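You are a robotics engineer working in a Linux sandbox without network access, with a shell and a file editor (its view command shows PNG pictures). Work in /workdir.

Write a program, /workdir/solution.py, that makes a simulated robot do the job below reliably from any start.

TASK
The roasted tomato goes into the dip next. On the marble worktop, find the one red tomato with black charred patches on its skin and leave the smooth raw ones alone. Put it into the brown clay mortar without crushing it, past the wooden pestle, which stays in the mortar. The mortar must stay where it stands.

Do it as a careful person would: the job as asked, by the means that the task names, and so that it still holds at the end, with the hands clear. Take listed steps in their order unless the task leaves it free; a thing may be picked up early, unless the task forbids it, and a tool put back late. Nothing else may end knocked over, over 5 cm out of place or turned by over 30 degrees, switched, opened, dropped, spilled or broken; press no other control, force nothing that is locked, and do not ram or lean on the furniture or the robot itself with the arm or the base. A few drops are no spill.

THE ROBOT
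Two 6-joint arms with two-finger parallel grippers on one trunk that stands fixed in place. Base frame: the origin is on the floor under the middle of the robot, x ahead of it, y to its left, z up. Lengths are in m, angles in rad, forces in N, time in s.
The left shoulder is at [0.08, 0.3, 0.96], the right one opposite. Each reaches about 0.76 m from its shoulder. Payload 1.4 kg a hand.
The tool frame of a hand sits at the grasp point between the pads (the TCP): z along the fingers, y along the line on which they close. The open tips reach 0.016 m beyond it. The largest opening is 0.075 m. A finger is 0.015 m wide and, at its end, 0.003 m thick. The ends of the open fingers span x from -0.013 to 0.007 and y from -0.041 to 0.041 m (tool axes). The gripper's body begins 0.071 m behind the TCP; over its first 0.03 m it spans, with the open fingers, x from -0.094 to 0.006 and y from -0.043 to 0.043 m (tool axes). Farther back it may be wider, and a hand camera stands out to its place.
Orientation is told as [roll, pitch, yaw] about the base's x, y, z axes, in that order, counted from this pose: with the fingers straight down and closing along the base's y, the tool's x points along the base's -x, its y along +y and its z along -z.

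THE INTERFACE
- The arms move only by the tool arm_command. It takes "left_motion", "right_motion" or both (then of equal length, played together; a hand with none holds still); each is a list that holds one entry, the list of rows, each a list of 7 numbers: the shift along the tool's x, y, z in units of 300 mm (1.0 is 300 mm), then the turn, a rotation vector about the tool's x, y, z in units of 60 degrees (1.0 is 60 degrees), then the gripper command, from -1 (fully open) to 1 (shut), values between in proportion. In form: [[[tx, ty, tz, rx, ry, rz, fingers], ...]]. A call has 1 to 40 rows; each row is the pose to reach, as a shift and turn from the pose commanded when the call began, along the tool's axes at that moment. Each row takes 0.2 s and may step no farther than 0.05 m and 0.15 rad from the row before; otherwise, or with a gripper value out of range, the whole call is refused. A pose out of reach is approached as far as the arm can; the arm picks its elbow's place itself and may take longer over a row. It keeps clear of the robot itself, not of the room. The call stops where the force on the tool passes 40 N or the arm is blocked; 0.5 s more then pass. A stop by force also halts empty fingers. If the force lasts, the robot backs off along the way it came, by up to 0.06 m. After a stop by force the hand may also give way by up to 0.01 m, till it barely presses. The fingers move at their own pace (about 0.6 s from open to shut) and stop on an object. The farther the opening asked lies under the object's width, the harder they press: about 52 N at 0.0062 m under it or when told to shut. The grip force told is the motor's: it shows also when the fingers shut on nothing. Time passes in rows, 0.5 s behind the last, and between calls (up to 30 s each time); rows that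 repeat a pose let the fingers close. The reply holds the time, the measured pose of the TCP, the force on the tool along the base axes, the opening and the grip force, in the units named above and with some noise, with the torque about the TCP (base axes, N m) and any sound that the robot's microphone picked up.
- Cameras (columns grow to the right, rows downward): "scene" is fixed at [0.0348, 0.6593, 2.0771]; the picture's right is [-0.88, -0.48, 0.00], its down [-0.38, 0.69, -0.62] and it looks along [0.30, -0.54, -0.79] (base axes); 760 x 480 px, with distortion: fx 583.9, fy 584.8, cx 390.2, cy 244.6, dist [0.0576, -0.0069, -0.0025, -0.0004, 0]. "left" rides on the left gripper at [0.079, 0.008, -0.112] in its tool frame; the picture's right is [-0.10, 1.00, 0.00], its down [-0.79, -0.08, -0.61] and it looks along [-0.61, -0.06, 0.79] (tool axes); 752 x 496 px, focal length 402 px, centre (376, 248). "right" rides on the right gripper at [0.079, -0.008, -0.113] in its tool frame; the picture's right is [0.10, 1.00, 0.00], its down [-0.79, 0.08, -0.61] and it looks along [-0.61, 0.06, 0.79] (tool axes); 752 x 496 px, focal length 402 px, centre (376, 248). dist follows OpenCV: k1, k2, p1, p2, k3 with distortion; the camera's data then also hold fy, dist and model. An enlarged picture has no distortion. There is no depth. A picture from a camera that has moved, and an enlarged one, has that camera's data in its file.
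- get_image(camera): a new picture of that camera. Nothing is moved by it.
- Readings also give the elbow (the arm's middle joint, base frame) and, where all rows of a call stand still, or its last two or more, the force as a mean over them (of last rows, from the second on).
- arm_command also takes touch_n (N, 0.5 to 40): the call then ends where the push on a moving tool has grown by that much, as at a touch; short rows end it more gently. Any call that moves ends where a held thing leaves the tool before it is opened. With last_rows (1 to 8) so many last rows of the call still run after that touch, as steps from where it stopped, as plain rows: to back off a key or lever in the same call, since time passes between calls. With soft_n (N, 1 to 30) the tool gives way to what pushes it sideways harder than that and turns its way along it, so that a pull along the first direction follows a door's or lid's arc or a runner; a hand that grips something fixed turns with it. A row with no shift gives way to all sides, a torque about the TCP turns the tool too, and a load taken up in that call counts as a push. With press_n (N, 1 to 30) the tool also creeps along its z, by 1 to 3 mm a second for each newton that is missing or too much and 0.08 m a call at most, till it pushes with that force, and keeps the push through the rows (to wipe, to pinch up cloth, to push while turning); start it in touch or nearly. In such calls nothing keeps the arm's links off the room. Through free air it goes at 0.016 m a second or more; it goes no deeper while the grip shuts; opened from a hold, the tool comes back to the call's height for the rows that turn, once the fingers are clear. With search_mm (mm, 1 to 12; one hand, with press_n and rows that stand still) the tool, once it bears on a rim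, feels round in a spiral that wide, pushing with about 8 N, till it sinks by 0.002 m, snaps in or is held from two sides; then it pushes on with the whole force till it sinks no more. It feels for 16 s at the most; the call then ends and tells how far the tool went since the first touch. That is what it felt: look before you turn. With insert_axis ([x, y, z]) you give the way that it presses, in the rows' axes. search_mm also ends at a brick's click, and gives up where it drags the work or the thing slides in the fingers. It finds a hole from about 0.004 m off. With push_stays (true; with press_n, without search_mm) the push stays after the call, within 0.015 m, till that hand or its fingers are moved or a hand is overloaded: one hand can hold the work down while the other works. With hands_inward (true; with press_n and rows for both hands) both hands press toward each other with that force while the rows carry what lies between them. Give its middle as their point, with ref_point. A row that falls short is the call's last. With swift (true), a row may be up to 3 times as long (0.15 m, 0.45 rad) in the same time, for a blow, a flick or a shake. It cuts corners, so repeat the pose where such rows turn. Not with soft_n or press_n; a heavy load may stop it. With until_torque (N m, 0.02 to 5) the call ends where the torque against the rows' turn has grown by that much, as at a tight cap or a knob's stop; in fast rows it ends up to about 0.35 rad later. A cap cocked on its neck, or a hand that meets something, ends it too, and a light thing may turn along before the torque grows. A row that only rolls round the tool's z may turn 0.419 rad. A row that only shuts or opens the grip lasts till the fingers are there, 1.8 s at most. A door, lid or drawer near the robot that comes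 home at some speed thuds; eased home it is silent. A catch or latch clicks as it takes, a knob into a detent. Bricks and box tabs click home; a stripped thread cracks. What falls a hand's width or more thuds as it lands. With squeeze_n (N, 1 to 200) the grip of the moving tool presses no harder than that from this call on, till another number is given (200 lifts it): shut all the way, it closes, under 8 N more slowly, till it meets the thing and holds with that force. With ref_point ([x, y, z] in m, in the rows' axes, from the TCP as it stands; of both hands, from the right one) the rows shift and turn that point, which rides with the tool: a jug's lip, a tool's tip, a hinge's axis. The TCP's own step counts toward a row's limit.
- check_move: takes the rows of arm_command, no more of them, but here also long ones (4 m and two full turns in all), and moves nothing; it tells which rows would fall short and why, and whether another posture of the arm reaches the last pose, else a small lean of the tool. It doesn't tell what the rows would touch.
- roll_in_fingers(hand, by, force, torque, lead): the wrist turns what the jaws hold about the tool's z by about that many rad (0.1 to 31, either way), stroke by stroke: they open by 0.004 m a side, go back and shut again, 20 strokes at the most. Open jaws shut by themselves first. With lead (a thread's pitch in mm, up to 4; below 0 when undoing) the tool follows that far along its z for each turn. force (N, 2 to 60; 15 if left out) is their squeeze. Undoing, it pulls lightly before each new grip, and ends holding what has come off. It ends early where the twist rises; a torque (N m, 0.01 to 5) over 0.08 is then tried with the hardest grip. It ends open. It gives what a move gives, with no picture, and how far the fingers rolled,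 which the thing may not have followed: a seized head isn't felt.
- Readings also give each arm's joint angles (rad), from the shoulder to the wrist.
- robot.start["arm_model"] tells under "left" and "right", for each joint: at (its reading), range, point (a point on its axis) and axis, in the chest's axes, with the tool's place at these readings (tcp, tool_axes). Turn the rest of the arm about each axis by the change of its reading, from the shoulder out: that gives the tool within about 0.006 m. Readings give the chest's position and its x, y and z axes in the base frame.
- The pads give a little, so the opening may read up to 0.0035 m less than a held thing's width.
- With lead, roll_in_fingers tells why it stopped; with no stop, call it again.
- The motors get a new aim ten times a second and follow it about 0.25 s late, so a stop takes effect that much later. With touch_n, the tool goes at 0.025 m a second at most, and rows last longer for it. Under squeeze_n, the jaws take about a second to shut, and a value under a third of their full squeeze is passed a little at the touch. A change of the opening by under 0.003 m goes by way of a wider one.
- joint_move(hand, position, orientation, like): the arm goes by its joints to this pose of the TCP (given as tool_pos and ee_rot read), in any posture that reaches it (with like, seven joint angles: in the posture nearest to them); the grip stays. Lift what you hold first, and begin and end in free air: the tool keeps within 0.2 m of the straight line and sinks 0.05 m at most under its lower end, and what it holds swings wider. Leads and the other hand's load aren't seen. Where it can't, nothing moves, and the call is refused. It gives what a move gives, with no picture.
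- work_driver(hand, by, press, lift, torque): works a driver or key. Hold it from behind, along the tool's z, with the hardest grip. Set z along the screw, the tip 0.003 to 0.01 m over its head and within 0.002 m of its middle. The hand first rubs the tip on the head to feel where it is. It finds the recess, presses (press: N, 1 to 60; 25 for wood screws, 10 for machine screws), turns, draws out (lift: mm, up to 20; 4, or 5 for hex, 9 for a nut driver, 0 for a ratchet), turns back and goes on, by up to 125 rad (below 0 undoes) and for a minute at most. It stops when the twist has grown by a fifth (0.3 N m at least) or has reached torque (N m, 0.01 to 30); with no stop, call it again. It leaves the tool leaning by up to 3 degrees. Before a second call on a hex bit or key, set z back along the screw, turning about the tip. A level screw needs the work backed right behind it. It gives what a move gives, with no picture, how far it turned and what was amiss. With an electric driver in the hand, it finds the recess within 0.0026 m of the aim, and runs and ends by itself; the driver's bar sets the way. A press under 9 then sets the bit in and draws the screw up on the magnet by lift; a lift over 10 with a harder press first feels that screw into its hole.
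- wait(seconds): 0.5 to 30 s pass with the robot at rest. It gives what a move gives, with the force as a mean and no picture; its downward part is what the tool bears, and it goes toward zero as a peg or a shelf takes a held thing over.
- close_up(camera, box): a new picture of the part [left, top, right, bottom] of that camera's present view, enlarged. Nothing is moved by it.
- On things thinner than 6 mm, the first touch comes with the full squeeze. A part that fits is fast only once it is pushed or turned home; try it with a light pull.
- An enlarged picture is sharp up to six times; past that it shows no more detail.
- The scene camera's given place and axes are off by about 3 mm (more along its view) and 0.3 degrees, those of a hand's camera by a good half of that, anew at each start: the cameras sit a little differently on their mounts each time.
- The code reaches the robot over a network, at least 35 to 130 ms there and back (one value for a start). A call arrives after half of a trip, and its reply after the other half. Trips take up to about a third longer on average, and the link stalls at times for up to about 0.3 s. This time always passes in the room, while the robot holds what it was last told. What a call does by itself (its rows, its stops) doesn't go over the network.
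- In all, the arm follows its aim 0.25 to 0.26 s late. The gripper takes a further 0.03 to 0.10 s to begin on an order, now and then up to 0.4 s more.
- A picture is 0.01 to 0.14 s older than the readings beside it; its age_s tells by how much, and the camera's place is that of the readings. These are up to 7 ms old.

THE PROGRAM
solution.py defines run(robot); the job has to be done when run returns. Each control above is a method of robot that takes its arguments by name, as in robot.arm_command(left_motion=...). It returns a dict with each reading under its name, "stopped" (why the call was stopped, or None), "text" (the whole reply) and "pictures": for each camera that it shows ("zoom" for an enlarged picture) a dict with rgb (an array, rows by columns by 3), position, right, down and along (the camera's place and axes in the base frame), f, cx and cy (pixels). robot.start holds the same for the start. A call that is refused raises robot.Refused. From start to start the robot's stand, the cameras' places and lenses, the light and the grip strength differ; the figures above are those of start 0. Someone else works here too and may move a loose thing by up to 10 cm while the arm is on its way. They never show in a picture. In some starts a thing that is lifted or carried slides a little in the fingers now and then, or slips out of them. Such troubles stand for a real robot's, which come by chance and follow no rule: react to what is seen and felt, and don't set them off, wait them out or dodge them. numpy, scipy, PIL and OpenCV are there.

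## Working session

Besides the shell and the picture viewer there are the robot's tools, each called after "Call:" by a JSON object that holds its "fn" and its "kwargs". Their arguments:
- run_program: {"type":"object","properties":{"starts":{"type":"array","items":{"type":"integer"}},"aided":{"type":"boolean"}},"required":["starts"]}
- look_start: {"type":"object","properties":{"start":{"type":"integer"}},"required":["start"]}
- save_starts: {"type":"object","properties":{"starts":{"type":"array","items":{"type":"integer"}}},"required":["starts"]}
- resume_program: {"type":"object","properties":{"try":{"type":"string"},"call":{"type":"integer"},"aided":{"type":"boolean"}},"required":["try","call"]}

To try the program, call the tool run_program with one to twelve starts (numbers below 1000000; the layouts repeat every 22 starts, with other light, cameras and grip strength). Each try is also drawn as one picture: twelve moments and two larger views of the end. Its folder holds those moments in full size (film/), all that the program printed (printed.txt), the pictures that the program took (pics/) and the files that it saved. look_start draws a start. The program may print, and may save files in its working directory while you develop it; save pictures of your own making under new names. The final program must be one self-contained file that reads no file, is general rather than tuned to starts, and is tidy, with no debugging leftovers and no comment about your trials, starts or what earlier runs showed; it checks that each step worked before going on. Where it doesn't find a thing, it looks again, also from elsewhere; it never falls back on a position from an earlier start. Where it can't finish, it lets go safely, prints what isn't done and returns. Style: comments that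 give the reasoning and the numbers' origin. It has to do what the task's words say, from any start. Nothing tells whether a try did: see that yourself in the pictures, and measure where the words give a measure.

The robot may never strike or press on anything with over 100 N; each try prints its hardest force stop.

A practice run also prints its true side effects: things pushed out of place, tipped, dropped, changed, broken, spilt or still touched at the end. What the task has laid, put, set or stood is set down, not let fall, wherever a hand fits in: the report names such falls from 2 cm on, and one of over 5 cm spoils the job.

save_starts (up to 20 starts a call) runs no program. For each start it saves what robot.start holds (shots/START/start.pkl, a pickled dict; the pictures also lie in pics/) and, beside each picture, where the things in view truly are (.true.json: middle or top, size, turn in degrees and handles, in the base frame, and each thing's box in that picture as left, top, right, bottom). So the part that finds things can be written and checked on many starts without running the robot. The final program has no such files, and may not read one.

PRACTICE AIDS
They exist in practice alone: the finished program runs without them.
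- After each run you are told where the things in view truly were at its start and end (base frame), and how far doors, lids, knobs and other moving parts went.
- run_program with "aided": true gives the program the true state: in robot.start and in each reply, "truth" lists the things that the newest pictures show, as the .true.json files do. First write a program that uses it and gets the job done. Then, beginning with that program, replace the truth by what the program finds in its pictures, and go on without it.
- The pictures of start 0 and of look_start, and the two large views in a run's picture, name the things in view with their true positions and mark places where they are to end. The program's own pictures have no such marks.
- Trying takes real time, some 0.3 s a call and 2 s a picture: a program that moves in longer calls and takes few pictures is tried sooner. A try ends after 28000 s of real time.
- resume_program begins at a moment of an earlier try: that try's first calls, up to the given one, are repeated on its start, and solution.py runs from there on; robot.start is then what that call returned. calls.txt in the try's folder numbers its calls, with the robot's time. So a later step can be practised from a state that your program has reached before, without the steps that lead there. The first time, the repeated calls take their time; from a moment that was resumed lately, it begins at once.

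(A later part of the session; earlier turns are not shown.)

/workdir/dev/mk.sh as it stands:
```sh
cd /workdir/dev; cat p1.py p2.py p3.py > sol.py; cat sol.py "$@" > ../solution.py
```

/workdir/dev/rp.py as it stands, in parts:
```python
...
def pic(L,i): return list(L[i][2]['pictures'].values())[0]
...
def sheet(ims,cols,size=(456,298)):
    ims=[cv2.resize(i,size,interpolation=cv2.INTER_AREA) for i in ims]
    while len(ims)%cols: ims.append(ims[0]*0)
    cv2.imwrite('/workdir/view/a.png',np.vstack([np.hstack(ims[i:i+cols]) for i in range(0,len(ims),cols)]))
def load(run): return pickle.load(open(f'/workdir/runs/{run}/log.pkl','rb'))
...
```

Call:
{"fn": "run_program", "kwargs": {"starts": [1,2,3,4,5,6]}}

```text
start 1: the program ran to its end; ended at 90 s after 57 calls; force stops 0; side effects: none; picture: runs/012_start1/film.png
truly, at the start (base frame, m): roasted tomato middle [0.5, 0.009, 0.925], turned -90.0 degrees; clay mortar middle [0.52, -0.25, 0.981], turned -90.0 degrees; roasted shallot piece middle [0.473, -0.232, 0.953], turned -108.0 degrees; spring onion slice middle [0.486, -0.236, 0.948], turned -168.0 degrees; roasted garlic clove middle [0.494, -0.24, 0.939], turned -131.0 degrees; kitchen scale tare button middle [0.634, 0.31, 0.919], slid to -0.0 (shut 0.0, open 0.002); roasted shallot piece middle [0.485, -0.217, 0.951], turned 48.0 degrees; spring onion slice middle [0.528, -0.272, 0.938], turned -105.0 degrees; roasted shallot piece middle [0.498, -0.218, 0.944], turned 56.0 degrees; roasted shallot piece middle [0.546, -0.276, 0.935], turned -5.0 degrees; side plate middle [0.5, 0.01, 0.91], turned -90.0 degrees; top drawer middle [0.547, -0.45, 0.779], slid to 0.0 (shut 0.0, open 0.475); wooden pestle middle [0.579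, -0.223, 1.058], turned -168.0 degrees; kitchen scale middle [0.72, 0.365, 0.909], turned -90.0 degrees; tongs middle [0.736, 0.235, 0.915], turned 2.0 degrees
truly, at the end (base frame, m): roasted tomato middle [0.487, -0.267, 0.976], turned 57.0 degrees; clay mortar middle [0.52, -0.25, 0.981], turned -90.0 degrees; roasted shallot piece middle [0.473, -0.232, 0.952], turned -108.0 degrees; roasted shallot piece middle [0.485, -0.217, 0.951], turned 47.0 degrees; spring onion slice middle [0.528, -0.272, 0.938], turned -105.0 degrees; roasted shallot piece middle [0.498, -0.218, 0.944], turned 56.0 degrees; roasted shallot piece middle [0.546, -0.276, 0.935], turned -5.0 degrees; wooden pestle middle [0.579, -0.223, 1.058], turned -167.0 degrees; top drawer middle [0.547, -0.45, 0.779], slid to 0.0 (shut 0.0, open 0.475); kitchen scale tare button middle [0.634, 0.31, 0.919], slid to -0.0 (shut 0.0, open 0.002)
truly, parts that move: kitchen scale tare button slides from 0 (shut) to 2 (open) mm: -0 at the start, -0 to -0 on the way, -0 at the end; top drawer slides from 0 (shut) to 475 (open) mm: 0 at the start, 0 to 0 on the way, 0 at the end; second drawer slides from 0 (shut) to 475 (open) mm: 0 at the start, 0 to 0 on the way, 0 at the end
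Setback: injected at [ 487.3 -160.3 1140.8]
Done: the roasted tomato lies in the mortar, which stands where it stood.

start 2: the program ran to its end; ended at 91 s after 55 calls; force stops 0; side effects: none; picture: runs/012_start2/film.png
truly, at the start (base frame, m): roasted tomato middle [0.5, 0.059, 0.925], turned -90.0 degrees; clay mortar middle [0.52, -0.2, 0.981], turned -90.0 degrees; side plate middle [0.5, 0.06, 0.91], turned -90.0 degrees; kitchen scale tare button middle [0.634, 0.36, 0.919], slid to -0.0 (shut 0.0, open 0.002); top drawer middle [0.547, -0.4, 0.779], slid to 0.0 (shut 0.0, open 0.475); tongs middle [0.736, 0.285, 0.915], turned 2.0 degrees; wooden pestle middle [0.579, -0.173, 1.058], turned -168.0 degrees; kitchen scale middle [0.72, 0.415, 0.909], turned -90.0 degrees
truly, at the end (base frame, m): roasted tomato middle [0.488, -0.213, 0.967], turned 129.0 degrees; clay mortar middle [0.52, -0.2, 0.981], turned -90.0 degrees; spring onion slice middle [0.53, -0.233, 0.937], turned -89.0 degrees; wooden pestle middle [0.579, -0.173, 1.058], turned -167.0 degrees; kitchen scale tare button middle [0.634, 0.36, 0.919], slid to -0.0 (shut 0.0, open 0.002); top drawer middle [0.547, -0.4, 0.779], slid to 0.0 (shut 0.0, open 0.475); side plate middle [0.5, 0.06, 0.91], turned -90.0 degrees
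truly, parts that move: kitchen scale tare button slides from 0 (shut) to 2 (open) mm: -0 at the start, -0 to -0 on the way, -0 at the end; top drawer slides from 0 (shut) to 475 (open) mm: 0 at the start, 0 to 0 on the way, 0 at the end; second drawer slides from 0 (shut) to 475 (open) mm: 0 at the start, 0 to 0 on the way, 0 at the end
Setback: injected at [ 481.2 -131.1 1136.5]
Done: the roasted tomato lies in the mortar, which stands where it stood.

start 3: the program ran to its end; ended at 160 s after 78 calls; force stops 0; side effects: roasted tomato was dropped, not set down; roasted tomato was let fall 20 cm into its place; picture: runs/012_start3/film.png
truly, at the start (base frame, m): roasted tomato middle [0.55, 0.059, 0.925], turned -90.0 degrees; clay mortar middle [0.57, -0.2, 0.981], turned -90.0 degrees; roasted shallot piece middle [0.548, -0.168, 0.944], turned 56.0 degrees; top drawer middle [0.597, -0.4, 0.779], slid to 0.0 (shut 0.0, open 0.475); side plate middle [0.55, 0.06, 0.91], turned -90.0 degrees; wooden pestle middle [0.629, -0.173, 1.058], turned -168.0 degrees; kitchen scale tare button middle [0.684, 0.36, 0.919], slid to -0.0 (shut 0.0, open 0.002); second drawer middle [0.597, -0.4, 0.635], slid to 0.0 (shut 0.0, open 0.475); left cupboard door middle [0.399, 0.199, 0.51], turned to 0.0 degrees (shut 0.0, open 108.0)
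truly, at the end (base frame, m): roasted tomato middle [0.545, -0.089, 0.917], turned -131.0 degrees; clay mortar middle [0.57, -0.2, 0.981], turned -90.0 degrees; roasted shallot piece middle [0.535, -0.167, 0.951], turned 47.0 degrees; roasted shallot piece middle [0.548, -0.168, 0.944], turned 56.0 degrees; wooden pestle middle [0.629, -0.173, 1.058], turned -168.0 degrees
truly, parts that move: top drawer slides from 0 (shut) to 475 (open) mm: 0 at the start, 0 to 0 on the way, 0 at the end; kitchen scale tare button slides from 0 (shut) to 2 (open) mm: -0 at the start, -0 to -0 on the way, -0 at the end; second drawer slides from 0 (shut) to 475 (open) mm: 0 at the start, 0 to 0 on the way, 0 at the end; left cupboard door turns from 0 (shut) to 108 (open) degrees: 0 at the start, 0 to 0 on the way, 0 at the end
Setback: injected at [ 540.7 -119.  1140.5]
Setback: the hand cannot get to the tomato's place
Setback: the hand cannot get to the tomato's place
Setback: the hand cannot get to the tomato's place
Setback: the hand cannot get to the tomato's place
Setback: the hand cannot get to the tomato's place
Not done: the roasted tomato has not been seen lying in the mortar.

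start 4: the program ran to its end; ended at 256 s after 124 calls; force stops 0; side effects: roasted tomato was dropped, not set down; roasted tomato was let fall 18 cm into its place; picture: runs/012_start4/film.png
truly, at the start (base frame, m): roasted tomato middle [0.5, 0.009, 0.925], turned -90.0 degrees; clay mortar middle [0.52, -0.25, 0.981], turned -90.0 degrees; spring onion slice middle [0.501, -0.27, 0.951], turned 153.0 degrees; roasted shallot piece middle [0.505, -0.275, 0.937], turned -6.0 degrees; spring onion slice middle [0.486, -0.236, 0.948], turned -168.0 degrees; kitchen scale tare button middle [0.634, 0.31, 0.919], slid to -0.0 (shut 0.0, open 0.002); roasted shallot piece middle [0.526, -0.283, 0.931], turned -16.0 degrees; spring onion slice middle [0.531, -0.283, 0.937], turned -93.0 degrees; roasted shallot piece middle [0.485, -0.217, 0.951], turned 48.0 degrees; spring onion slice middle [0.528, -0.272, 0.938], turned -105.0 degrees; roasted shallot piece middle [0.498, -0.218, 0.944], turned 56.0 degrees; roasted shallot piece middle [0.546, -0.276, 0.935], turned -5.0 degrees; side plate middle [0.5, 0.01, 0.91], turned -90.0 degrees; top drawer middle [0.547, -0.45, 0.779], slid to 0.0 (shut 0.0, open 0.475); wooden pestle middle [0.579, -0.223, 1.058], turned -168.0 degrees; kitchen scale middle [0.72, 0.365, 0.909], turned -90.0 degrees
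truly, at the end (base frame, m): roasted tomato middle [0.585, -0.127, 0.92], turned -113.0 degrees; clay mortar middle [0.52, -0.25, 0.981], turned -90.0 degrees; spring onion slice middle [0.502, -0.268, 0.95], turned -180.0 degrees; spring onion slice middle [0.486, -0.238, 0.948], turned 173.0 degrees; roasted shallot piece middle [0.506, -0.273, 0.937], turned -2.0 degrees; roasted shallot piece middle [0.486, -0.218, 0.948], turned 50.0 degrees; roasted shallot piece middle [0.525, -0.282, 0.93], turned -14.0 degrees; spring onion slice middle [0.528, -0.27, 0.937], turned -109.0 degrees; roasted shallot piece middle [0.498, -0.218, 0.941], turned 57.0 degrees; roasted shallot piece middle [0.545, -0.276, 0.935], turned -6.0 degrees; wooden pestle middle [0.58, -0.225, 1.057], turned -168.0 degrees; kitchen scale tare button middle [0.634, 0.31, 0.919], slid to -0.0 (shut 0.0, open 0.002); top drawer middle [0.547, -0.45, 0.779], slid to 0.0 (shut 0.0, open 0.475)
truly, parts that move: kitchen scale tare button slides from 0 (shut) to 2 (open) mm: -0 at the start, -0 to -0 on the way, -0 at the end; top drawer slides from 0 (shut) to 475 (open) mm: 0 at the start, 0 to 0 on the way, 0 at the end
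Setback: injected at [ 487.  -145.7 1137.7]
Setback: the hand cannot get to the tomato's place
Setback: the hand cannot get to the tomato's place
Setback: the hand cannot get to the tomato's place
Setback: the hand cannot get to the tomato's place
Setback: the hand cannot get to the tomato's place
Not done: the roasted tomato has not been seen lying in the mortar.

start 5: the program ran to its end; ended at 95 s after 60 calls; force stops 0; side effects: none; picture: runs/012_start5/film.png
truly, at the start (base frame, m): roasted tomato middle [0.5, 0.059, 0.925], turned -90.0 degrees; clay mortar middle [0.52, -0.2, 0.981], turned -90.0 degrees; side plate middle [0.5, 0.06, 0.91], turned -90.0 degrees; kitchen scale tare button middle [0.634, 0.36, 0.919], slid to -0.0 (shut 0.0, open 0.002); roasted shallot piece middle [0.498, -0.168, 0.944], turned 56.0 degrees; top drawer middle [0.547, -0.4, 0.779], slid to 0.0 (shut 0.0, open 0.475); tongs middle [0.736, 0.285, 0.915], turned 2.0 degrees; kitchen scale middle [0.72, 0.415, 0.909], turned -90.0 degrees; wooden pestle middle [0.579, -0.173, 1.058], turned -168.0 degrees; spoon middle [0.69, 0.175, 0.909], turned -2.0 degrees
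truly, at the end (base frame, m): roasted tomato middle [0.485, -0.213, 0.972], turned -165.0 degrees; clay mortar middle [0.52, -0.2, 0.981], turned -90.0 degrees; roasted shallot piece middle [0.498, -0.168, 0.944], turned 56.0 degrees; roasted shallot piece middle [0.546, -0.226, 0.935], turned -5.0 degrees; wooden pestle middle [0.579, -0.173, 1.058], turned -167.0 degrees; kitchen scale tare button middle [0.634, 0.36, 0.919], slid to -0.0 (shut 0.0, open 0.002); top drawer middle [0.547, -0.4, 0.779], slid to 0.0 (shut 0.0, open 0.475); side plate middle [0.5, 0.06, 0.91], turned -90.0 degrees
truly, parts that move: kitchen scale tare button slides from 0 (shut) to 2 (open) mm: -0 at the start, -0 to -0 on the way, -0 at the end; top drawer slides from 0 (shut) to 475 (open) mm: 0 at the start, 0 to 0 on the way, 0 at the end; left cupboard door turns from 0 (shut) to 108 (open) degrees: 0 at the start, 0 to 0 on the way, 0 at the end; second drawer slides from 0 (shut) to 475 (open) mm: 0 at the start, 0 to 0 on the way, 0 at the end
Setback: injected at [ 479.3 -128.9 1143.3]
Done: the roasted tomato lies in the mortar, which stands where it stood.

start 6: the program ran to its end; ended at 57 s after 48 calls; force stops 0; side effects: roasted tomato was dropped, not set down; roasted tomato was let fall 21 cm into its place; picture: runs/012_start6/film.png
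truly, at the start (base frame, m): roasted tomato middle [0.55, 0.059, 0.925], turned -90.0 degrees; clay mortar middle [0.57, -0.2, 0.981], turned -90.0 degrees; roasted shallot piece middle [0.535, -0.203, 0.937], turned -31.0 degrees; roasted shallot piece middle [0.523, -0.182, 0.953], turned -108.0 degrees; spring onion slice middle [0.54, -0.213, 0.945], turned -137.0 degrees; spring onion slice middle [0.536, -0.186, 0.948], turned -168.0 degrees; roasted shallot piece middle [0.555, -0.225, 0.937], turned -6.0 degrees; roasted chilli middle [0.551, -0.21, 0.932], turned -61.0 degrees; spring onion slice middle [0.551, -0.22, 0.951], turned 153.0 degrees; roasted garlic clove middle [0.544, -0.19, 0.939], turned -131.0 degrees; roasted shallot piece middle [0.563, -0.238, 0.933], turned -101.0 degrees; roasted shallot piece middle [0.535, -0.167, 0.951], turned 48.0 degrees; roasted chilli middle [0.56, -0.204, 0.927], turned -7.0 degrees; roasted shallot piece middle [0.548, -0.168, 0.944], turned 56.0 degrees; roasted shallot piece middle [0.576, -0.233, 0.931], turned -16.0 degrees; spring onion slice middle [0.581, -0.233, 0.937], turned -93.0 degrees
truly, at the end (base frame, m): roasted tomato middle [0.522, -0.129, 0.917], turned 149.0 degrees; clay mortar middle [0.57, -0.2, 0.981], turned -90.0 degrees; spring onion slice middle [0.528, -0.198, 0.95], turned -135.0 degrees; spring onion slice middle [0.54, -0.213, 0.945], turned -137.0 degrees; spring onion slice middle [0.551, -0.22, 0.951], turned 153.0 degrees; roasted shallot piece middle [0.523, -0.182, 0.953], turned -108.0 degrees; roasted shallot piece middle [0.535, -0.203, 0.937], turned -31.0 degrees; roasted chilli middle [0.545, -0.219, 0.931], turned -36.0 degrees; roasted shallot piece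 middle [0.555, -0.225, 0.937], turned -6.0 degrees; roasted shallot piece middle [0.563, -0.238, 0.933], turned -101.0 degrees; spring onion slice middle [0.536, -0.186, 0.948], turned -168.0 degrees; roasted chilli middle [0.551, -0.21, 0.932], turned -61.0 degrees; roasted garlic clove middle [0.544, -0.19, 0.939], turned -132.0 degrees; roasted shallot piece middle [0.535, -0.167, 0.951], turned 47.0 degrees; roasted shallot piece middle [0.576, -0.233, 0.931], turned -16.0 degrees; spring onion slice middle [0.581, -0.233, 0.937], turned -93.0 degrees
Setback: injected at [ 520.   -89.2 1142.7]
Setback: the hand cannot get to the tomato's place
Setback: the hand cannot get to the tomato's place
Setback: the hand cannot get to the tomato's place
Setback: the hand cannot get to the tomato's place
Setback: the hand cannot get to the tomato's place
Not done: the roasted tomato has not been seen lying in the mortar.
```

```bash
cd /workdir/dev; sh mk.sh dbg.py; cat st.py; cat rp.py
```

```text
import sys,glob,re
for f in sorted(sum([glob.glob(f'/workdir/runs/{p}_*/out.txt') for p in sys.argv[1:]],[])):
    o=[];n=0
    for l in open(f):
        if 'check_hold' in l: o.append((f'{n}t ' if n>1 else '')+'h'+re.sub(r'\s+',',',re.search(r'\[\s*(.*?)\s*\]',l)[1]));n=0
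        elif '# track' in l: n+=1; o+=['trackNone'] if 'None' in l else []
        elif 'let_go' in l: o.append('go'+re.sub(r'\s+',' ',l.split('let_go')[1]))
        elif 'False' in l or ('None' in l and 'sight' in l): o.append(l.split()[1]+'!')
        elif 'stopped' in l: o.append('STOP@z'+re.search(r'\[(.*?)\]',l)[1].split()[2])
    print(f.split('/')[3][9:],*o)
import sol,pickle,sys,glob
from sol import *
np.set_printoptions(suppress=True,precision=1,linewidth=200)
class Fake:
    Refused=KeyError
    def __init__(s,L): s.L=L;s.start=L[0][2]
def at(L,i,c=None):
    c=c or Cook(Fake(L))
    for n,k,r in L[:i]:
        if 'right_tool_pos' in r:
            for a in c.arms.values(): a.reply=r
    return c
def pic(L,i): return list(L[i][2]['pictures'].values())[0]
def draw(p,view,shape):
    im=p['rgb'][:,:,::-1].copy();P,N=shape.outline(view.eye);cues=np.where(view.shows(P),shape.cues(view.eye),UNSEEN);px=view.project(P);o=unit(view.project(P+.001*N)-px);off,f=view.edges(px,o,cues,12)
    im[view.free==0]=im[view.free==0]//2+np.array([60,0,0],np.uint8)
    for u,c,a,b in zip(px,cues,off,f):
        if c!=UNSEEN: cv2.circle(im,tuple(np.round(u).astype(int).tolist()),3,(0,255,0) if b and abs(a)<=3 else (0,255,255) if b else (0,0,255),-1)
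    return im
def sheet(ims,cols,size=(456,298)):
    ims=[cv2.resize(i,size,interpolation=cv2.INTER_AREA) for i in ims]
    while len(ims)%cols: ims.append(ims[0]*0)
    cv2.imwrite('/workdir/view/a.png',np.vstack([np.hstack(ims[i:i+cols]) for i in range(0,len(ims),cols)]))
def load(run): return pickle.load(open(f'/workdir/runs/{run}/log.pkl','rb'))
def holds(run):
    out=[];last=None
    for l in open(f'/workdir/runs/{run}/out.txt'):
        if l[0].isdigit(): last=int(l.split()[0])
        if 'locate_hand' in l: out.append(last)
    return out
```

Call:
{"fn": "run_program", "kwargs": {"starts": [40,41,42,43,44,45,46,47,48,49,50,51]}}

```text
start 40: the program ran to its end; ended at 58 s after 37 calls; force stops 0; side effects: none; picture: runs/013_start40/film.png
truly, at the start (base frame, m): roasted tomato middle [0.5, 0.059, 0.925], turned -90.0 degrees; clay mortar middle [0.52, -0.2, 0.981], turned -90.0 degrees; side plate middle [0.5, 0.06, 0.91], turned -90.0 degrees; kitchen scale tare button middle [0.634, 0.36, 0.919], slid to -0.0 (shut 0.0, open 0.002); top drawer middle [0.547, -0.4, 0.779], slid to 0.0 (shut 0.0, open 0.475); tongs middle [0.736, 0.285, 0.915], turned 2.0 degrees; kitchen scale middle [0.72, 0.415, 0.909], turned -90.0 degrees; wooden pestle middle [0.579, -0.173, 1.058], turned -168.0 degrees
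truly, at the end (base frame, m): clay mortar middle [0.52, -0.2, 0.981], turned -90.0 degrees; kitchen scale tare button middle [0.634, 0.36, 0.919], slid to -0.0 (shut 0.0, open 0.002); wooden pestle middle [0.579, -0.173, 1.058], turned -168.0 degrees; top drawer middle [0.547, -0.4, 0.779], slid to 0.0 (shut 0.0, open 0.475); side plate middle [0.5, 0.06, 0.91], turned -90.0 degrees
truly, parts that move: kitchen scale tare button slides from 0 (shut) to 2 (open) mm: -0 at the start, -0 to -0 on the way, -0 at the end; top drawer slides from 0 (shut) to 475 (open) mm: 0 at the start, 0 to 0 on the way, 0 at the end; second drawer slides from 0 (shut) to 475 (open) mm: 0 at the start, 0 to 0 on the way, 0 at the end
Done: the roasted tomato lies in the mortar, which stands where it stood.

start 41: the program ran to its end; ended at 54 s after 35 calls; force stops 0; side effects: none; picture: runs/013_start41/film.png
truly, at the start (base frame, m): roasted tomato middle [0.5, 0.059, 0.925], turned -90.0 degrees; clay mortar middle [0.52, -0.2, 0.981], turned -90.0 degrees; side plate middle [0.5, 0.06, 0.91], turned -90.0 degrees; kitchen scale tare button middle [0.634, 0.36, 0.919], slid to -0.0 (shut 0.0, open 0.002); spring onion slice middle [0.501, -0.22, 0.951], turned 153.0 degrees; spring onion slice middle [0.486, -0.186, 0.948], turned -168.0 degrees; spring onion slice middle [0.528, -0.222, 0.938], turned -105.0 degrees; roasted shallot piece middle [0.485, -0.167, 0.951], turned 48.0 degrees; roasted shallot piece middle [0.546, -0.226, 0.935], turned -5.0 degrees; roasted shallot piece middle [0.498, -0.168, 0.944], turned 56.0 degrees; top drawer middle [0.547, -0.4, 0.779], slid to 0.0 (shut 0.0, open 0.475); wooden pestle middle [0.579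, -0.173, 1.058], turned -168.0 degrees; tongs middle [0.736, 0.285, 0.915], turned 2.0 degrees; kitchen scale middle [0.72, 0.415, 0.909], turned -90.0 degrees
truly, at the end (base frame, m): roasted tomato middle [0.487, -0.217, 0.971], turned -98.0 degrees; clay mortar middle [0.52, -0.2, 0.981], turned -90.0 degrees; roasted shallot piece middle [0.473, -0.182, 0.952], turned -108.0 degrees; spring onion slice middle [0.486, -0.186, 0.948], turned -169.0 degrees; roasted shallot piece middle [0.525, -0.233, 0.93], turned -14.0 degrees; spring onion slice middle [0.53, -0.233, 0.936], turned -89.0 degrees; spring onion slice middle [0.529, -0.221, 0.938], turned -104.0 degrees; roasted shallot piece middle [0.485, -0.167, 0.951], turned 47.0 degrees; roasted shallot piece middle [0.498, -0.168, 0.944], turned 56.0 degrees; roasted shallot piece middle [0.546, -0.226, 0.935], turned -6.0 degrees; wooden pestle middle [0.579, -0.173, 1.058], turned -167.0 degrees; kitchen scale tare button middle [0.634, 0.36, 0.919], slid to -0.0 (shut 0.0, open 0.002); top drawer middle [0.547, -0.4, 0.779], slid to 0.0 (shut 0.0, open 0.475)
truly, parts that move: kitchen scale tare button slides from 0 (shut) to 2 (open) mm: -0 at the start, -0 to -0 on the way, -0 at the end; top drawer slides from 0 (shut) to 475 (open) mm: 0 at the start, 0 to 0 on the way, 0 at the end; second drawer slides from 0 (shut) to 475 (open) mm: 0 at the start, 0 to 0 on the way, 0 at the end
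Done: the roasted tomato lies in the mortar, which stands where it stood.

start 42: the program ran to its end; ended at 54 s after 37 calls; force stops 0; side effects: none; picture: runs/013_start42/film.png
truly, at the start (base frame, m): roasted tomato middle [0.5, 0.059, 0.925], turned -90.0 degrees; clay mortar middle [0.52, -0.2, 0.981], turned -90.0 degrees; side plate middle [0.5, 0.06, 0.91], turned -90.0 degrees; top drawer middle [0.547, -0.4, 0.779], slid to 0.0 (shut 0.0, open 0.475); tongs middle [0.736, 0.285, 0.915], turned 2.0 degrees; wooden pestle middle [0.579, -0.173, 1.058], turned -168.0 degrees; kitchen scale middle [0.72, 0.415, 0.909], turned -90.0 degrees
truly, at the end (base frame, m): roasted tomato middle [0.487, -0.217, 0.971], turned -100.0 degrees; clay mortar middle [0.52, -0.2, 0.981], turned -90.0 degrees; wooden pestle middle [0.579, -0.173, 1.058], turned -167.0 degrees; kitchen scale tare button middle [0.634, 0.36, 0.919], slid to -0.0 (shut 0.0, open 0.002); top drawer middle [0.547, -0.4, 0.779], slid to 0.0 (shut 0.0, open 0.475); side plate middle [0.5, 0.06, 0.91], turned -90.0 degrees
truly, parts that move: top drawer slides from 0 (shut) to 475 (open) mm: 0 at the start, 0 to 0 on the way, 0 at the end; kitchen scale tare button slides from 0 (shut) to 2 (open) mm: -0 at the start, -0 to -0 on the way, -0 at the end; second drawer slides from 0 (shut) to 475 (open) mm: 0 at the start, 0 to 0 on the way, 0 at the end
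Done: the roasted tomato lies in the mortar, which stands where it stood.

start 43: the program ran to its end; ended at 54 s after 35 calls; force stops 0; side effects: none; picture: runs/013_start43/film.png
truly, at the start (base frame, m): roasted tomato middle [0.5, 0.059, 0.925], turned -90.0 degrees; clay mortar middle [0.52, -0.2, 0.981], turned -90.0 degrees; side plate middle [0.5, 0.06, 0.91], turned -90.0 degrees; top drawer middle [0.547, -0.4, 0.779], slid to 0.0 (shut 0.0, open 0.475); tongs middle [0.736, 0.285, 0.915], turned 2.0 degrees; spoon middle [0.69, 0.175, 0.909], turned -2.0 degrees; wooden pestle middle [0.579, -0.173, 1.058], turned -168.0 degrees
truly, at the end (base frame, m): roasted tomato middle [0.488, -0.218, 0.971], turned -100.0 degrees; clay mortar middle [0.52, -0.2, 0.981], turned -90.0 degrees; wooden pestle middle [0.579, -0.173, 1.058], turned -167.0 degrees; side plate middle [0.5, 0.06, 0.91], turned -90.0 degrees
truly, parts that move: top drawer slides from 0 (shut) to 475 (open) mm: 0 at the start, 0 to 0 on the way, 0 at the end; kitchen scale tare button slides from 0 (shut) to 2 (open) mm: -0 at the start, -0 to -0 on the way, -0 at the end; second drawer slides from 0 (shut) to 475 (open) mm: 0 at the start, 0 to 0 on the way, 0 at the end
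Done: the roasted tomato lies in the mortar, which stands where it stood.

start 44: the program ran to its end; ended at 60 s after 39 calls; force stops 0; side effects: none; picture: runs/013_start44/film.png
truly, at the start (base frame, m): roasted tomato middle [0.55, 0.059, 0.925], turned -90.0 degrees; clay mortar middle [0.57, -0.2, 0.981], turned -90.0 degrees; roasted shallot piece middle [0.548, -0.168, 0.944], turned 56.0 degrees; spring onion slice middle [0.578, -0.222, 0.938], turned -105.0 degrees; roasted shallot piece middle [0.596, -0.226, 0.935], turned -5.0 degrees; top drawer middle [0.597, -0.4, 0.779], slid to 0.0 (shut 0.0, open 0.475); side plate middle [0.55, 0.06, 0.91], turned -90.0 degrees; wooden pestle middle [0.629, -0.173, 1.058], turned -168.0 degrees; kitchen scale tare button middle [0.684, 0.36, 0.919], slid to -0.0 (shut 0.0, open 0.002); second drawer middle [0.597, -0.4, 0.635], slid to 0.0 (shut 0.0, open 0.475); left cupboard door middle [0.399, 0.199, 0.51], turned to 0.0 degrees (shut 0.0, open 108.0)
truly, at the end (base frame, m): roasted tomato middle [0.538, -0.219, 0.971], turned -99.0 degrees; clay mortar middle [0.57, -0.2, 0.981], turned -90.0 degrees; roasted shallot piece middle [0.535, -0.167, 0.951], turned 47.0 degrees; spring onion slice middle [0.578, -0.22, 0.938], turned -108.0 degrees; roasted shallot piece middle [0.548, -0.168, 0.944], turned 56.0 degrees; roasted shallot piece middle [0.596, -0.226, 0.935], turned -5.0 degrees; wooden pestle middle [0.629, -0.173, 1.058], turned -167.0 degrees; kitchen scale tare button middle [0.684, 0.36, 0.919], slid to -0.0 (shut 0.0, open 0.002); top drawer middle [0.597, -0.4, 0.779], slid to 0.0 (shut 0.0, open 0.475)
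truly, parts that move: top drawer slides from 0 (shut) to 475 (open) mm: 0 at the start, 0 to 0 on the way, 0 at the end; kitchen scale tare button slides from 0 (shut) to 2 (open) mm: -0 at the start, -0 to -0 on the way, -0 at the end; second drawer slides from 0 (shut) to 475 (open) mm: 0 at the start, 0 to 0 on the way, 0 at the end; left cupboard door turns from 0 (shut) to 108 (open) degrees: 0 at the start, 0 to 0 on the way, 0 at the end
Done: the roasted tomato lies in the mortar, which stands where it stood.

start 45: the program ran to its end; ended at 53 s after 35 calls; force stops 0; side effects: none; picture: runs/013_start45/film.png
truly, at the start (base frame, m): roasted tomato middle [0.5, 0.009, 0.925], turned -90.0 degrees; clay mortar middle [0.52, -0.25, 0.981], turned -90.0 degrees; kitchen scale tare button middle [0.634, 0.31, 0.919], slid to -0.0 (shut 0.0, open 0.002); side plate middle [0.5, 0.01, 0.91], turned -90.0 degrees; top drawer middle [0.547, -0.45, 0.779], slid to 0.0 (shut 0.0, open 0.475); wooden pestle middle [0.579, -0.223, 1.058], turned -168.0 degrees; kitchen scale middle [0.72, 0.365, 0.909], turned -90.0 degrees; tongs middle [0.736, 0.235, 0.915], turned 2.0 degrees
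truly, at the end (base frame, m): roasted tomato middle [0.487, -0.267, 0.971], turned -98.0 degrees; clay mortar middle [0.52, -0.25, 0.981], turned -90.0 degrees; roasted shallot piece middle [0.498, -0.218, 0.944], turned 56.0 degrees; wooden pestle middle [0.579, -0.223, 1.058], turned -167.0 degrees; top drawer middle [0.547, -0.45, 0.779], slid to 0.0 (shut 0.0, open 0.475); kitchen scale tare button middle [0.634, 0.31, 0.919], slid to -0.0 (shut 0.0, open 0.002)
truly, parts that move: kitchen scale tare button slides from 0 (shut) to 2 (open) mm: -0 at the start, -0 to -0 on the way, -0 at the end; top drawer slides from 0 (shut) to 475 (open) mm: 0 at the start, 0 to 0 on the way, 0 at the end; second drawer slides from 0 (shut) to 475 (open) mm: 0 at the start, 0 to 0 on the way, 0 at the end
Done: the roasted tomato lies in the mortar, which stands where it stood.

start 46: the program ran to its end; ended at 53 s after 37 calls; force stops 0; side effects: none; picture: runs/013_start46/film.png
truly, at the start (base frame, m): roasted tomato middle [0.5, 0.059, 0.925], turned -90.0 degrees; clay mortar middle [0.52, -0.2, 0.981], turned -90.0 degrees; side plate middle [0.5, 0.06, 0.91], turned -90.0 degrees; kitchen scale tare button middle [0.634, 0.36, 0.919], slid to -0.0 (shut 0.0, open 0.002); roasted shallot piece middle [0.485, -0.167, 0.951], turned 48.0 degrees; roasted shallot piece middle [0.546, -0.226, 0.935], turned -5.0 degrees; roasted shallot piece middle [0.498, -0.168, 0.944], turned 56.0 degrees; top drawer middle [0.547, -0.4, 0.779], slid to 0.0 (shut 0.0, open 0.475); tongs middle [0.736, 0.285, 0.915], turned 2.0 degrees; wooden pestle middle [0.579, -0.173, 1.058], turned -168.0 degrees; kitchen scale middle [0.72, 0.415,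 0.909], turned -90.0 degrees
truly, at the end (base frame, m): roasted tomato middle [0.487, -0.218, 0.972], turned -104.0 degrees; clay mortar middle [0.52, -0.2, 0.981], turned -90.0 degrees; roasted shallot piece middle [0.485, -0.167, 0.951], turned 47.0 degrees; spring onion slice middle [0.529, -0.221, 0.938], turned -105.0 degrees; roasted shallot piece middle [0.498, -0.168, 0.944], turned 56.0 degrees; roasted shallot piece middle [0.546, -0.226, 0.935], turned -6.0 degrees; wooden pestle middle [0.579, -0.173, 1.058], turned -167.0 degrees; kitchen scale tare button middle [0.634, 0.36, 0.919], slid to -0.0 (shut 0.0, open 0.002); top drawer middle [0.547, -0.4, 0.779], slid to 0.0 (shut 0.0, open 0.475); side plate middle [0.5, 0.06, 0.91], turned -90.0 degrees
truly, parts that move: kitchen scale tare button slides from 0 (shut) to 2 (open) mm: -0 at the start, -0 to -0 on the way, -0 at the end; top drawer slides from 0 (shut) to 475 (open) mm: 0 at the start, 0 to 0 on the way, 0 at the end; second drawer slides from 0 (shut) to 475 (open) mm: 0 at the start, 0 to 0 on the way, 0 at the end
Done: the roasted tomato lies in the mortar, which stands where it stood.

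start 47: the program ran to its end; ended at 65 s after 48 calls; force stops 0; side effects: none; picture: runs/013_start47/film.png
truly, at the start (base frame, m): roasted tomato middle [0.55, 0.059, 0.925], turned -90.0 degrees; clay mortar middle [0.57, -0.2, 0.981], turned -90.0 degrees; top drawer middle [0.597, -0.4, 0.779], slid to 0.0 (shut 0.0, open 0.475); side plate middle [0.55, 0.06, 0.91], turned -90.0 degrees; wooden pestle middle [0.629, -0.173, 1.058], turned -168.0 degrees; kitchen scale tare button middle [0.684, 0.36, 0.919], slid to -0.0 (shut 0.0, open 0.002); second drawer middle [0.597, -0.4, 0.635], slid to 0.0 (shut 0.0, open 0.475); left cupboard door middle [0.399, 0.199, 0.51], turned to 0.0 degrees (shut 0.0, open 108.0)
truly, at the end (base frame, m): roasted tomato middle [0.551, -0.23, 0.973], turned -101.0 degrees; clay mortar middle [0.57, -0.2, 0.981], turned -90.0 degrees; wooden pestle middle [0.629, -0.172, 1.058], turned -171.0 degrees
truly, parts that move: top drawer slides from 0 (shut) to 475 (open) mm: 0 at the start, 0 to 0 on the way, 0 at the end; kitchen scale tare button slides from 0 (shut) to 2 (open) mm: -0 at the start, -0 to -0 on the way, -0 at the end; second drawer slides from 0 (shut) to 475 (open) mm: 0 at the start, 0 to 0 on the way, 0 at the end; left cupboard door turns from 0 (shut) to 108 (open) degrees: 0 at the start, 0 to 0 on the way, 0 at the end
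Done: the roasted tomato lies in the mortar, which stands where it stood.

start 48: the program ran to its end; ended at 54 s after 37 calls; force stops 0; side effects: none; picture: runs/013_start48/film.png
truly, at the start (base frame, m): roasted tomato middle [0.5, 0.009, 0.925], turned -90.0 degrees; clay mortar middle [0.52, -0.25, 0.981], turned -90.0 degrees; spring onion slice middle [0.501, -0.27, 0.951], turned 153.0 degrees; roasted shallot piece middle [0.473, -0.232, 0.953], turned -108.0 degrees; spring onion slice middle [0.486, -0.236, 0.948], turned -168.0 degrees; kitchen scale tare button middle [0.634, 0.31, 0.919], slid to -0.0 (shut 0.0, open 0.002); roasted garlic clove middle [0.494, -0.24, 0.939], turned -131.0 degrees; roasted shallot piece middle [0.485, -0.217, 0.951], turned 48.0 degrees; spring onion slice middle [0.528, -0.272, 0.938], turned -105.0 degrees; roasted shallot piece middle [0.498, -0.218, 0.944], turned 56.0 degrees; roasted shallot piece middle [0.546, -0.276, 0.935], turned -5.0 degrees; side plate middle [0.5, 0.01, 0.91], turned -90.0 degrees; top drawer middle [0.547, -0.45, 0.779], slid to 0.0 (shut 0.0, open 0.475); wooden pestle middle [0.579, -0.223, 1.058], turned -168.0 degrees; kitchen scale middle [0.72, 0.365, 0.909], turned -90.0 degrees; tongs middle [0.736, 0.235, 0.915], turned 2.0 degrees
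truly, at the end (base frame, m): roasted tomato middle [0.486, -0.265, 0.972], turned -103.0 degrees; clay mortar middle [0.52, -0.25, 0.981], turned -90.0 degrees; roasted shallot piece middle [0.473, -0.232, 0.953], turned -107.0 degrees; roasted shallot piece middle [0.506, -0.274, 0.937], turned -4.0 degrees; roasted shallot piece middle [0.485, -0.217, 0.951], turned 48.0 degrees; spring onion slice middle [0.53, -0.283, 0.937], turned -92.0 degrees; spring onion slice middle [0.528, -0.272, 0.938], turned -105.0 degrees; roasted shallot piece middle [0.498, -0.218, 0.944], turned 56.0 degrees; roasted garlic clove middle [0.53, -0.267, 0.928], turned 43.0 degrees; roasted shallot piece middle [0.546, -0.276, 0.935], turned -5.0 degrees; wooden pestle middle [0.579, -0.223, 1.058], turned -167.0 degrees; kitchen scale tare button middle [0.634, 0.31, 0.919], slid to -0.0 (shut 0.0, open 0.002); top drawer middle [0.547, -0.45, 0.779], slid to 0.0 (shut 0.0, open 0.475)
truly, parts that move: kitchen scale tare button slides from 0 (shut) to 2 (open) mm: -0 at the start, -0 to -0 on the way, -0 at the end; top drawer slides from 0 (shut) to 475 (open) mm: 0 at the start, 0 to 0 on the way, 0 at the end; second drawer slides from 0 (shut) to 475 (open) mm: 0 at the start, 0 to 0 on the way, 0 at the end
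Done: the roasted tomato lies in the mortar, which stands where it stood.

start 49: the program ran to its end; ended at 56 s after 37 calls; force stops 0; side effects: none; picture: runs/013_start49/film.png
truly, at the start (base frame, m): roasted tomato middle [0.5, 0.059, 0.925], turned -90.0 degrees; clay mortar middle [0.52, -0.2, 0.981], turned -90.0 degrees; side plate middle [0.5, 0.06, 0.91], turned -90.0 degrees; kitchen scale tare button middle [0.634, 0.36, 0.919], slid to -0.0 (shut 0.0, open 0.002); roasted shallot piece middle [0.49, -0.234, 0.939], turned -49.0 degrees; spring onion slice middle [0.501, -0.22, 0.951], turned 153.0 degrees; roasted shallot piece middle [0.505, -0.225, 0.937], turned -6.0 degrees; top drawer middle [0.547, -0.4, 0.779], slid to 0.0 (shut 0.0, open 0.475); tongs middle [0.736, 0.285, 0.915], turned 2.0 degrees; kitchen scale middle [0.72, 0.415, 0.909], turned -90.0 degrees; wooden pestle middle [0.579, -0.173, 1.058], turned -168.0 degrees; spoon middle [0.69, 0.175, 0.909], turned -2.0 degrees
truly, at the end (base frame, m): roasted tomato middle [0.486, -0.216, 0.97], turned -98.0 degrees; clay mortar middle [0.52, -0.2, 0.981], turned -90.0 degrees; spring onion slice middle [0.522, -0.223, 0.947], turned 179.0 degrees; wooden pestle middle [0.579, -0.173, 1.058], turned -168.0 degrees; kitchen scale tare button middle [0.634, 0.36, 0.919], slid to -0.0 (shut 0.0, open 0.002); top drawer middle [0.547, -0.4, 0.779], slid to 0.0 (shut 0.0, open 0.475); side plate middle [0.5, 0.06, 0.91], turned -90.0 degrees
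truly, parts that move: kitchen scale tare button slides from 0 (shut) to 2 (open) mm: -0 at the start, -0 to -0 on the way, -0 at the end; top drawer slides from 0 (shut) to 475 (open) mm: 0 at the start, 0 to 0 on the way, 0 at the end; second drawer slides from 0 (shut) to 475 (open) mm: 0 at the start, 0 to 0 on the way, 0 at the end
Done: the roasted tomato lies in the mortar, which stands where it stood.

start 50: the program ran to its end; ended at 60 s after 39 calls; force stops 0; side effects: none; picture: runs/013_start50/film.png
truly, at the start (base frame, m): roasted tomato middle [0.55, 0.059, 0.925], turned -90.0 degrees; clay mortar middle [0.57, -0.2, 0.981], turned -90.0 degrees; top drawer middle [0.597, -0.4, 0.779], slid to 0.0 (shut 0.0, open 0.475); side plate middle [0.55, 0.06, 0.91], turned -90.0 degrees; wooden pestle middle [0.629, -0.173, 1.058], turned -168.0 degrees; kitchen scale tare button middle [0.684, 0.36, 0.919], slid to -0.0 (shut 0.0, open 0.002); second drawer middle [0.597, -0.4, 0.635], slid to 0.0 (shut 0.0, open 0.475); left cupboard door middle [0.399, 0.199, 0.51], turned to 0.0 degrees (shut 0.0, open 108.0)
truly, at the end (base frame, m): clay mortar middle [0.57, -0.2, 0.981], turned -90.0 degrees; wooden pestle middle [0.629, -0.173, 1.058], turned -167.0 degrees; top drawer middle [0.597, -0.4, 0.779], slid to 0.0 (shut 0.0, open 0.475); kitchen scale tare button middle [0.684, 0.36, 0.919], slid to -0.0 (shut 0.0, open 0.002)
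truly, parts that move: top drawer slides from 0 (shut) to 475 (open) mm: 0 at the start, 0 to 0 on the way, 0 at the end; kitchen scale tare button slides from 0 (shut) to 2 (open) mm: -0 at the start, -0 to -0 on the way, -0 at the end; second drawer slides from 0 (shut) to 475 (open) mm: 0 at the start, 0 to 0 on the way, 0 at the end; left cupboard door turns from 0 (shut) to 108 (open) degrees: 0 at the start, 0 to 0 on the way, 0 at the end
Done: the roasted tomato lies in the mortar, which stands where it stood.

start 51: the program ran to its end; ended at 55 s after 37 calls; force stops 0; side effects: none; picture: runs/013_start51/film.png
truly, at the start (base frame, m): roasted tomato middle [0.5, 0.009, 0.925], turned -90.0 degrees; clay mortar middle [0.52, -0.25, 0.981], turned -90.0 degrees; kitchen scale tare button middle [0.634, 0.31, 0.919], slid to -0.0 (shut 0.0, open 0.002); side plate middle [0.5, 0.01, 0.91], turned -90.0 degrees; top drawer middle [0.547, -0.45, 0.779], slid to 0.0 (shut 0.0, open 0.475); wooden pestle middle [0.579, -0.223, 1.058], turned -168.0 degrees; kitchen scale middle [0.72, 0.365, 0.909], turned -90.0 degrees; tongs middle [0.736, 0.235, 0.915], turned 2.0 degrees
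truly, at the end (base frame, m): roasted tomato middle [0.487, -0.267, 0.971], turned -99.0 degrees; clay mortar middle [0.52, -0.25, 0.981], turned -90.0 degrees; spring onion slice middle [0.53, -0.283, 0.937], turned -91.0 degrees; wooden pestle middle [0.579, -0.223, 1.058], turned -167.0 degrees; top drawer middle [0.547, -0.45, 0.779], slid to 0.0 (shut 0.0, open 0.475); kitchen scale tare button middle [0.634, 0.31, 0.919], slid to -0.0 (shut 0.0, open 0.002)
truly, parts that move: kitchen scale tare button slides from 0 (shut) to 2 (open) mm: -0 at the start, -0 to -0 on the way, -0 at the end; top drawer slides from 0 (shut) to 475 (open) mm: 0 at the start, 0 to 0 on the way, 0 at the end; second drawer slides from 0 (shut) to 475 (open) mm: 0 at the start, 0 to 0 on the way, 0 at the end
Done: the roasted tomato lies in the mortar, which stands where it stood.
```

```bash
cd /workdir/dev; python st.py 013; cut -c1-220 ../runs/013_start47/out.txt; python - <<'E'
from rp import *
ims=[]
for r in ('013_start40','013_start50','013_start47'):
    L=load(r);i=[i for i,l in enumerate(L) if l[0]=='get_image' and l[1]['camera']=='right'][-1]
    ims.append(pic(L,i)['rgb'][:,:,::-1])
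sheet(ims,3)
E
```

```text
40 7t h-3.6,1.1,3.4 h-3.2,0.9,3.6 h-3.7,-0.6,4.5 h-3.9,0.4,5.7 go [-27.6 -17.8 77.2] [ 4.7 7.1 6.9 -0.6] 
41 6t h-4.4,-0.5,2.7 h-4.4,-1.1,3.1 h-4.6,-1.1,3.8 h-5.4,-0.4,4.4 go [-28.3 -19. 76.9] [3.2 7.5 5.5 1.3] 
42 7t h-3.2,3.7,4.2 h-3.6,3.2,5.2 h-4.2,3.1,5.2 h-4.,2.9,5.8 go [-31. -17.8 76.7] [3.9 6.4 4. 1. ] 
43 6t h-2.5,-1.9,3.8 h-2.6,-2.2,3.7 h-2.8,-2.3,4.3 h-3.3,-2.,5.2 go [-26.9 -18.8 76.6] [ 5.5 5.7 6.6 -3. ] 
44 7t h-2.2,-0.8,3.2 h-1.5,-0.7,2.3 h-1.3,-0.2,2.6 h-1.9,0.5,3.6 go [-27.1 -19.4 79.7] [ 4.1 12.5 7.2 1.8] 
45 6t h-2.5,-2.7,3.5 h-2.7,-2.9,4.2 h-3.4,-2.7,4.4 h-3.9,-2.5,4.7 go [-30.3 -19.7 76. ] [3.1 7.7 3.3 2.5] 
46 7t h-4.7,-2.1,1.8 h-3.7,-2.8,2.1 h-3.9,-1.8,2.1 h-4.7,-0.8,3.1 go [-30. -18.6 78.4] [3. 7.8 4.9 1.7] 
47 11t h-4.5,1.7,1.1 h-5.,-1.9,6.1 h-5.6,-1.6,7. h-6.7,0.9,10. go [-16.3 -27.6 81. ] [ 2. 14.5 8.8 3.2] 
48 7t h-5.4,2.,0.8 h-4.5,1.,2.2 h-5.,0.5,2.5 h-5.3,1.4,4.1 go [-30.3 -15.5 76.7] [ 4.1 6.1 5.6 -0. ] 
49 7t h-2.7,2.4,3.8 h-3.2,1.6,4.2 h-3.6,0.8,4.7 h-3.8,1.,5.4 go [-30.7 -16.9 77.3] [ 3.5 10.4 4.8 4.2] 
50 7t h-2.7,1.2,3.7 h-2.5,0.3,3.1 h-2.4,0.1,3.4 h-2.7,1.4,3.8 go [-26.7 -20.3 79.8] [ 4.1 12. 7. 2.3] 
51 7t h-4.4,0.7,0.3 h-4.5,-0.,-0.2 h-4.6,0.4,1.3 h-4.9,1.4,1.3 go [-30.4 -16.1 76.2] [1.7 7.3 5. 2.5] 
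1 arm_command right 7 t 2.0 [ 261.8 -305.9 1019.1] [-0. -2.  0.] F [ 1.  1. -0.] 0.0751 
2 joint_move right 0 t 3.3 [ 288.2 -412.3 1084.6] [ -2. -71. -25.] F [2. 2. 3.] 0.0751 
3 arm_command left 7 t 5.2 [ 260.2  298.6 1019.3] [-0. -1. -1.] F [-1.  0. -4.] 0.0751 
4 joint_move left 0 t 6.5 [ 290.1  412.6 1088. ] [ -0. -72.  27.] F [ 2. -1.  3.] 0.0751 
5 arm_command right 1 t 7.3 [ 288.6 -411.5 1084.2] [ -1. -71. -25.] F [2. 2. 2.] 0.0751 
6 get_image {'camera': 'scene'}
7 close_up {'camera': 'scene', 'box': [304, 124, 436, 256]}
   # sight_mortar (array([ 574.2, -199.9,  900. ]), 23, array([2.2, 3.2, 0. ])) 1.0s
8 get_image {'camera': 'scene'}
9 close_up {'camera': 'scene', 'box': [288, 253, 361, 327]}
   # track (array([555. ,  60.9, 925.6]), [0.79, 0.1])
   # sight_tomato [557.4  58.2 922. ] 0.2s
10 arm_command right 29 t 15.1 [ 504.1   18.4 1000.1] [ -0. -38.  36.] F [-6. -4. -3.] 0.0751 
11 get_image {'camera': 'right'}
   # track (array([554.4,  47.7, 912. ]), [0.85, 0.06])
12 arm_command right 7 t 17.2 [523.7  26.8 957.2] [  0. -35.  35.] F [1. 2. 2.] 0.0751 
13 get_image {'camera': 'right'}
   # track (array([556.2,  49.3, 914.4]), [0.86, 0.06])
14 arm_command right 6 t 19.2 [545.5  43.6 923.9] [ -0. -36.  35.] F [-2. -1.  1.] 0.0751 
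15 get_image {'camera': 'right'}
   # track (array([558.1,  54.7, 916.4]), [0.89, 0.07])
16 arm_command right 2 t 20.5 [554.1  51.5 918. ] [ -0. -37.  36.] F [-9. -6. -1.] 0.0751 
17 get_image {'camera': 'right'}
   # track (array([563.7,  60.5, 913.5]), [0.9, 0.05])
18 arm_command right 2 t 21.9 [560.6  58.1 917.6] [ -0. -39.  36.] F [-5. -4.  1.] 0.0751 
19 get_image {'camera': 'right'}
   # track (array([560.3,  58.8, 916.5]), [0.9, 0.06])
20 arm_command right 1 t 23.1 [560.5  57.4 918.2] [ -0. -39.  36.] F [6. 5. 3.] 0.0751 
21 get_image {'camera': 'right'}
   # track (array([553.9,  54.4, 918.8]), [0.88, 0.07])
22 arm_command right 2 t 24.7 [551.8  51.5 917.3] [ -0. -36.  36.] F [-8. -6. -2.] 0.0751 
23 get_image {'camera': 'right'}
   # track (array([559.8,  59.9, 910.8]), [0.92, 0.04])
24 arm_command right 3 t 26.1 [558.8  58.  918.4] [ -0. -38.  36.] F [-3. -3.  1.] 0.0751 
25 get_image {'camera': 'right'}
   # track (array([553.8,  55. , 919.9]), [0.87, 0.07])
26 arm_command right 3 t 27.8 [553.3  53.1 918.9] [ -0. -37.  36.] F [ 3.  1. -0.] 0.0751 
27 get_image {'camera': 'right'}
   # track (array([557.6,  55.1, 918. ]), [0.88, 0.07])
28 arm_command right 7 t 31.7 [549.2  49.9 919.7] [ -0. -36.  36.] F [ 1. -0.  0.] 0.0494 
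29 get_image {'camera': 'right'}
   # track (array([551.7,  53.7, 921.5]), [0.84, 0.09])
   # check_hold [-4.5  1.7  1.1] 0.4s
30 arm_command right 13 t 35.3 [503.5  16.2 991.6] [ -0. -36.  36.] F [6. 4. 0.] 0.0494 
31 get_image {'camera': 'right'}
   # track (array([510.8,  19.1, 989.6]), [0.84, 0.1])
   # check_hold [-5.  -1.9  6.1] 0.2s
   # plan_descent ('now', array([-63.4, 219. ,  89.6]), array([ 60.6, 146.8, 113.6, 174.2]), 'next', array([-17.1, -17.2, 220. ]), array([64.3, 70.3, 65.9, 59.6])) 0.3s
32 arm_command right 16 t 39.6 [ 546.9 -218.2 1118.9] [ -9. -40.  21.] F [-2.  0. -0.] 0.0494 
33 get_image {'camera': 'right'}
   # track (array([ 555.8, -217.5, 1117.4]), [0.9, 0.06])
   # check_hold [-5.6 -1.6  7. ] 0.1s
   # locate_hand (np.True_, array([-2. ,  3.4, 10.8]), array([ 3. , -3.1,  0.1]), 22, array([0. , 8.1, 0. ])) 0.2s
   # plan_descent ('now', array([-20.3, -14.2, 228.8]), array([71.7, 78.9, 71.7, 65.3]), 'next', array([-11.6, -20.9, 165. ]), array([33.6, 40.9, 40.9, 30.3])) 0.1s
34 arm_command right 9 t 42.4 [ 554. -225. 1053.] [-12. -29.  27.] F [-6. -2. -5.] 0.0494 
35 get_image {'camera': 'right'}
   # track (array([ 564.1, -221.4, 1047.5]), [0.91, 0.05])
   # check_hold [-6.7  0.9 10. ] 0.4s
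   # locate_hand (np.True_, array([0.2, 1.1, 5.5]), array([ 3.5, -3.2, -0. ]), 23, array([0. , 7.8, 0. ])) 0.3s
   # plan_descent ('now', array([ -9.6, -20.1, 153.8]), array([28.7, 36.5, 41.5, 23.4]), 'next', array([ -9.4, -22.5, 125. ]), array([16.8, 22.1, 30.5, 11.6])) 0.2s
36 arm_command right 4 t 44.6 [ 553.  -226.8 1020. ] [-15. -22.  28.] F [-2. -0. -1.] 0.0494 
37 get_image {'camera': 'right'}
   # locate_hand (np.True_, array([1.5, 1.6, 2.7]), array([ 4. , -3.5,  0.1]), 23, array([0. , 7.8, 0. ])) 0.2s
   # plan_descent ('now', array([ -9.7, -21.8, 116.9]), array([14.4, 18.9, 28.3,  7.8]), 'next', array([ -8.6, -23.3, 105.1]), array([ 9.5, 13.4, 23.6,  3.5])) 0.1s
38 arm_command right 3 t 46.1 [ 551.7 -228.2 1008.9] [-16. -19.  28.] F [4. 0. 2.] 0.0494 
39 get_image {'camera': 'right'}
   # locate_hand (np.True_, array([1.6, 1.6, 1.3]), array([ 4.2, -3.4,  0.1]), 23, array([0. , 7.9, 0. ])) 0.3s
   # plan_descent ('now', array([-11.2, -23.4, 104. ]), array([ 7.7, 15.5, 22.1,  4.9]), 'next', array([-11.4, -22.9,  78.8]), array([ 5.7,  8.2, 14.2, -3.7])) 0.1s
40 arm_command right 4 t 47.9 [ 547.4 -232.9  986.7] [-15. -15.  32.] F [-11.  -2.  -3.] 0.0494 
   # let_go [-16.3 -27.6  81. ] [ 2.  14.5  8.8  3.2]
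41 arm_command right 7 t 50.1 [ 548.3 -231.7  982.4] [-15. -15.  32.] F [-3. -1. -2.] 0.0594 
42 arm_command right 19 t 54.4 [ 547.8 -218.7 1112.9] [ -9. -39.  22.] F [4. 0. 2.] 0.0594 
43 get_image {'camera': 'right'}
44 arm_command right 24 t 59.9 [ 578.8 -216.7 1126. ] [ 50.   7. -94.] F [5. 0. 3.] 0.0751 
45 get_image {'camera': 'right'}
   # tomato_is_in_mortar True 0.2s
46 arm_command right 20 t 64.6 [ 287.8 -410.  1082.8] [  1. -71. -27.] F [1. 2. 3.] 0.0751 
47 get_image {'camera': 'scene'}
48 close_up {'camera': 'scene', 'box': [304, 124, 436, 256]}
   # sight_mortar (array([ 574.2, -199.8,  900. ]), 23, array([2.3, 3.4, 0. ])) 0.7s
```

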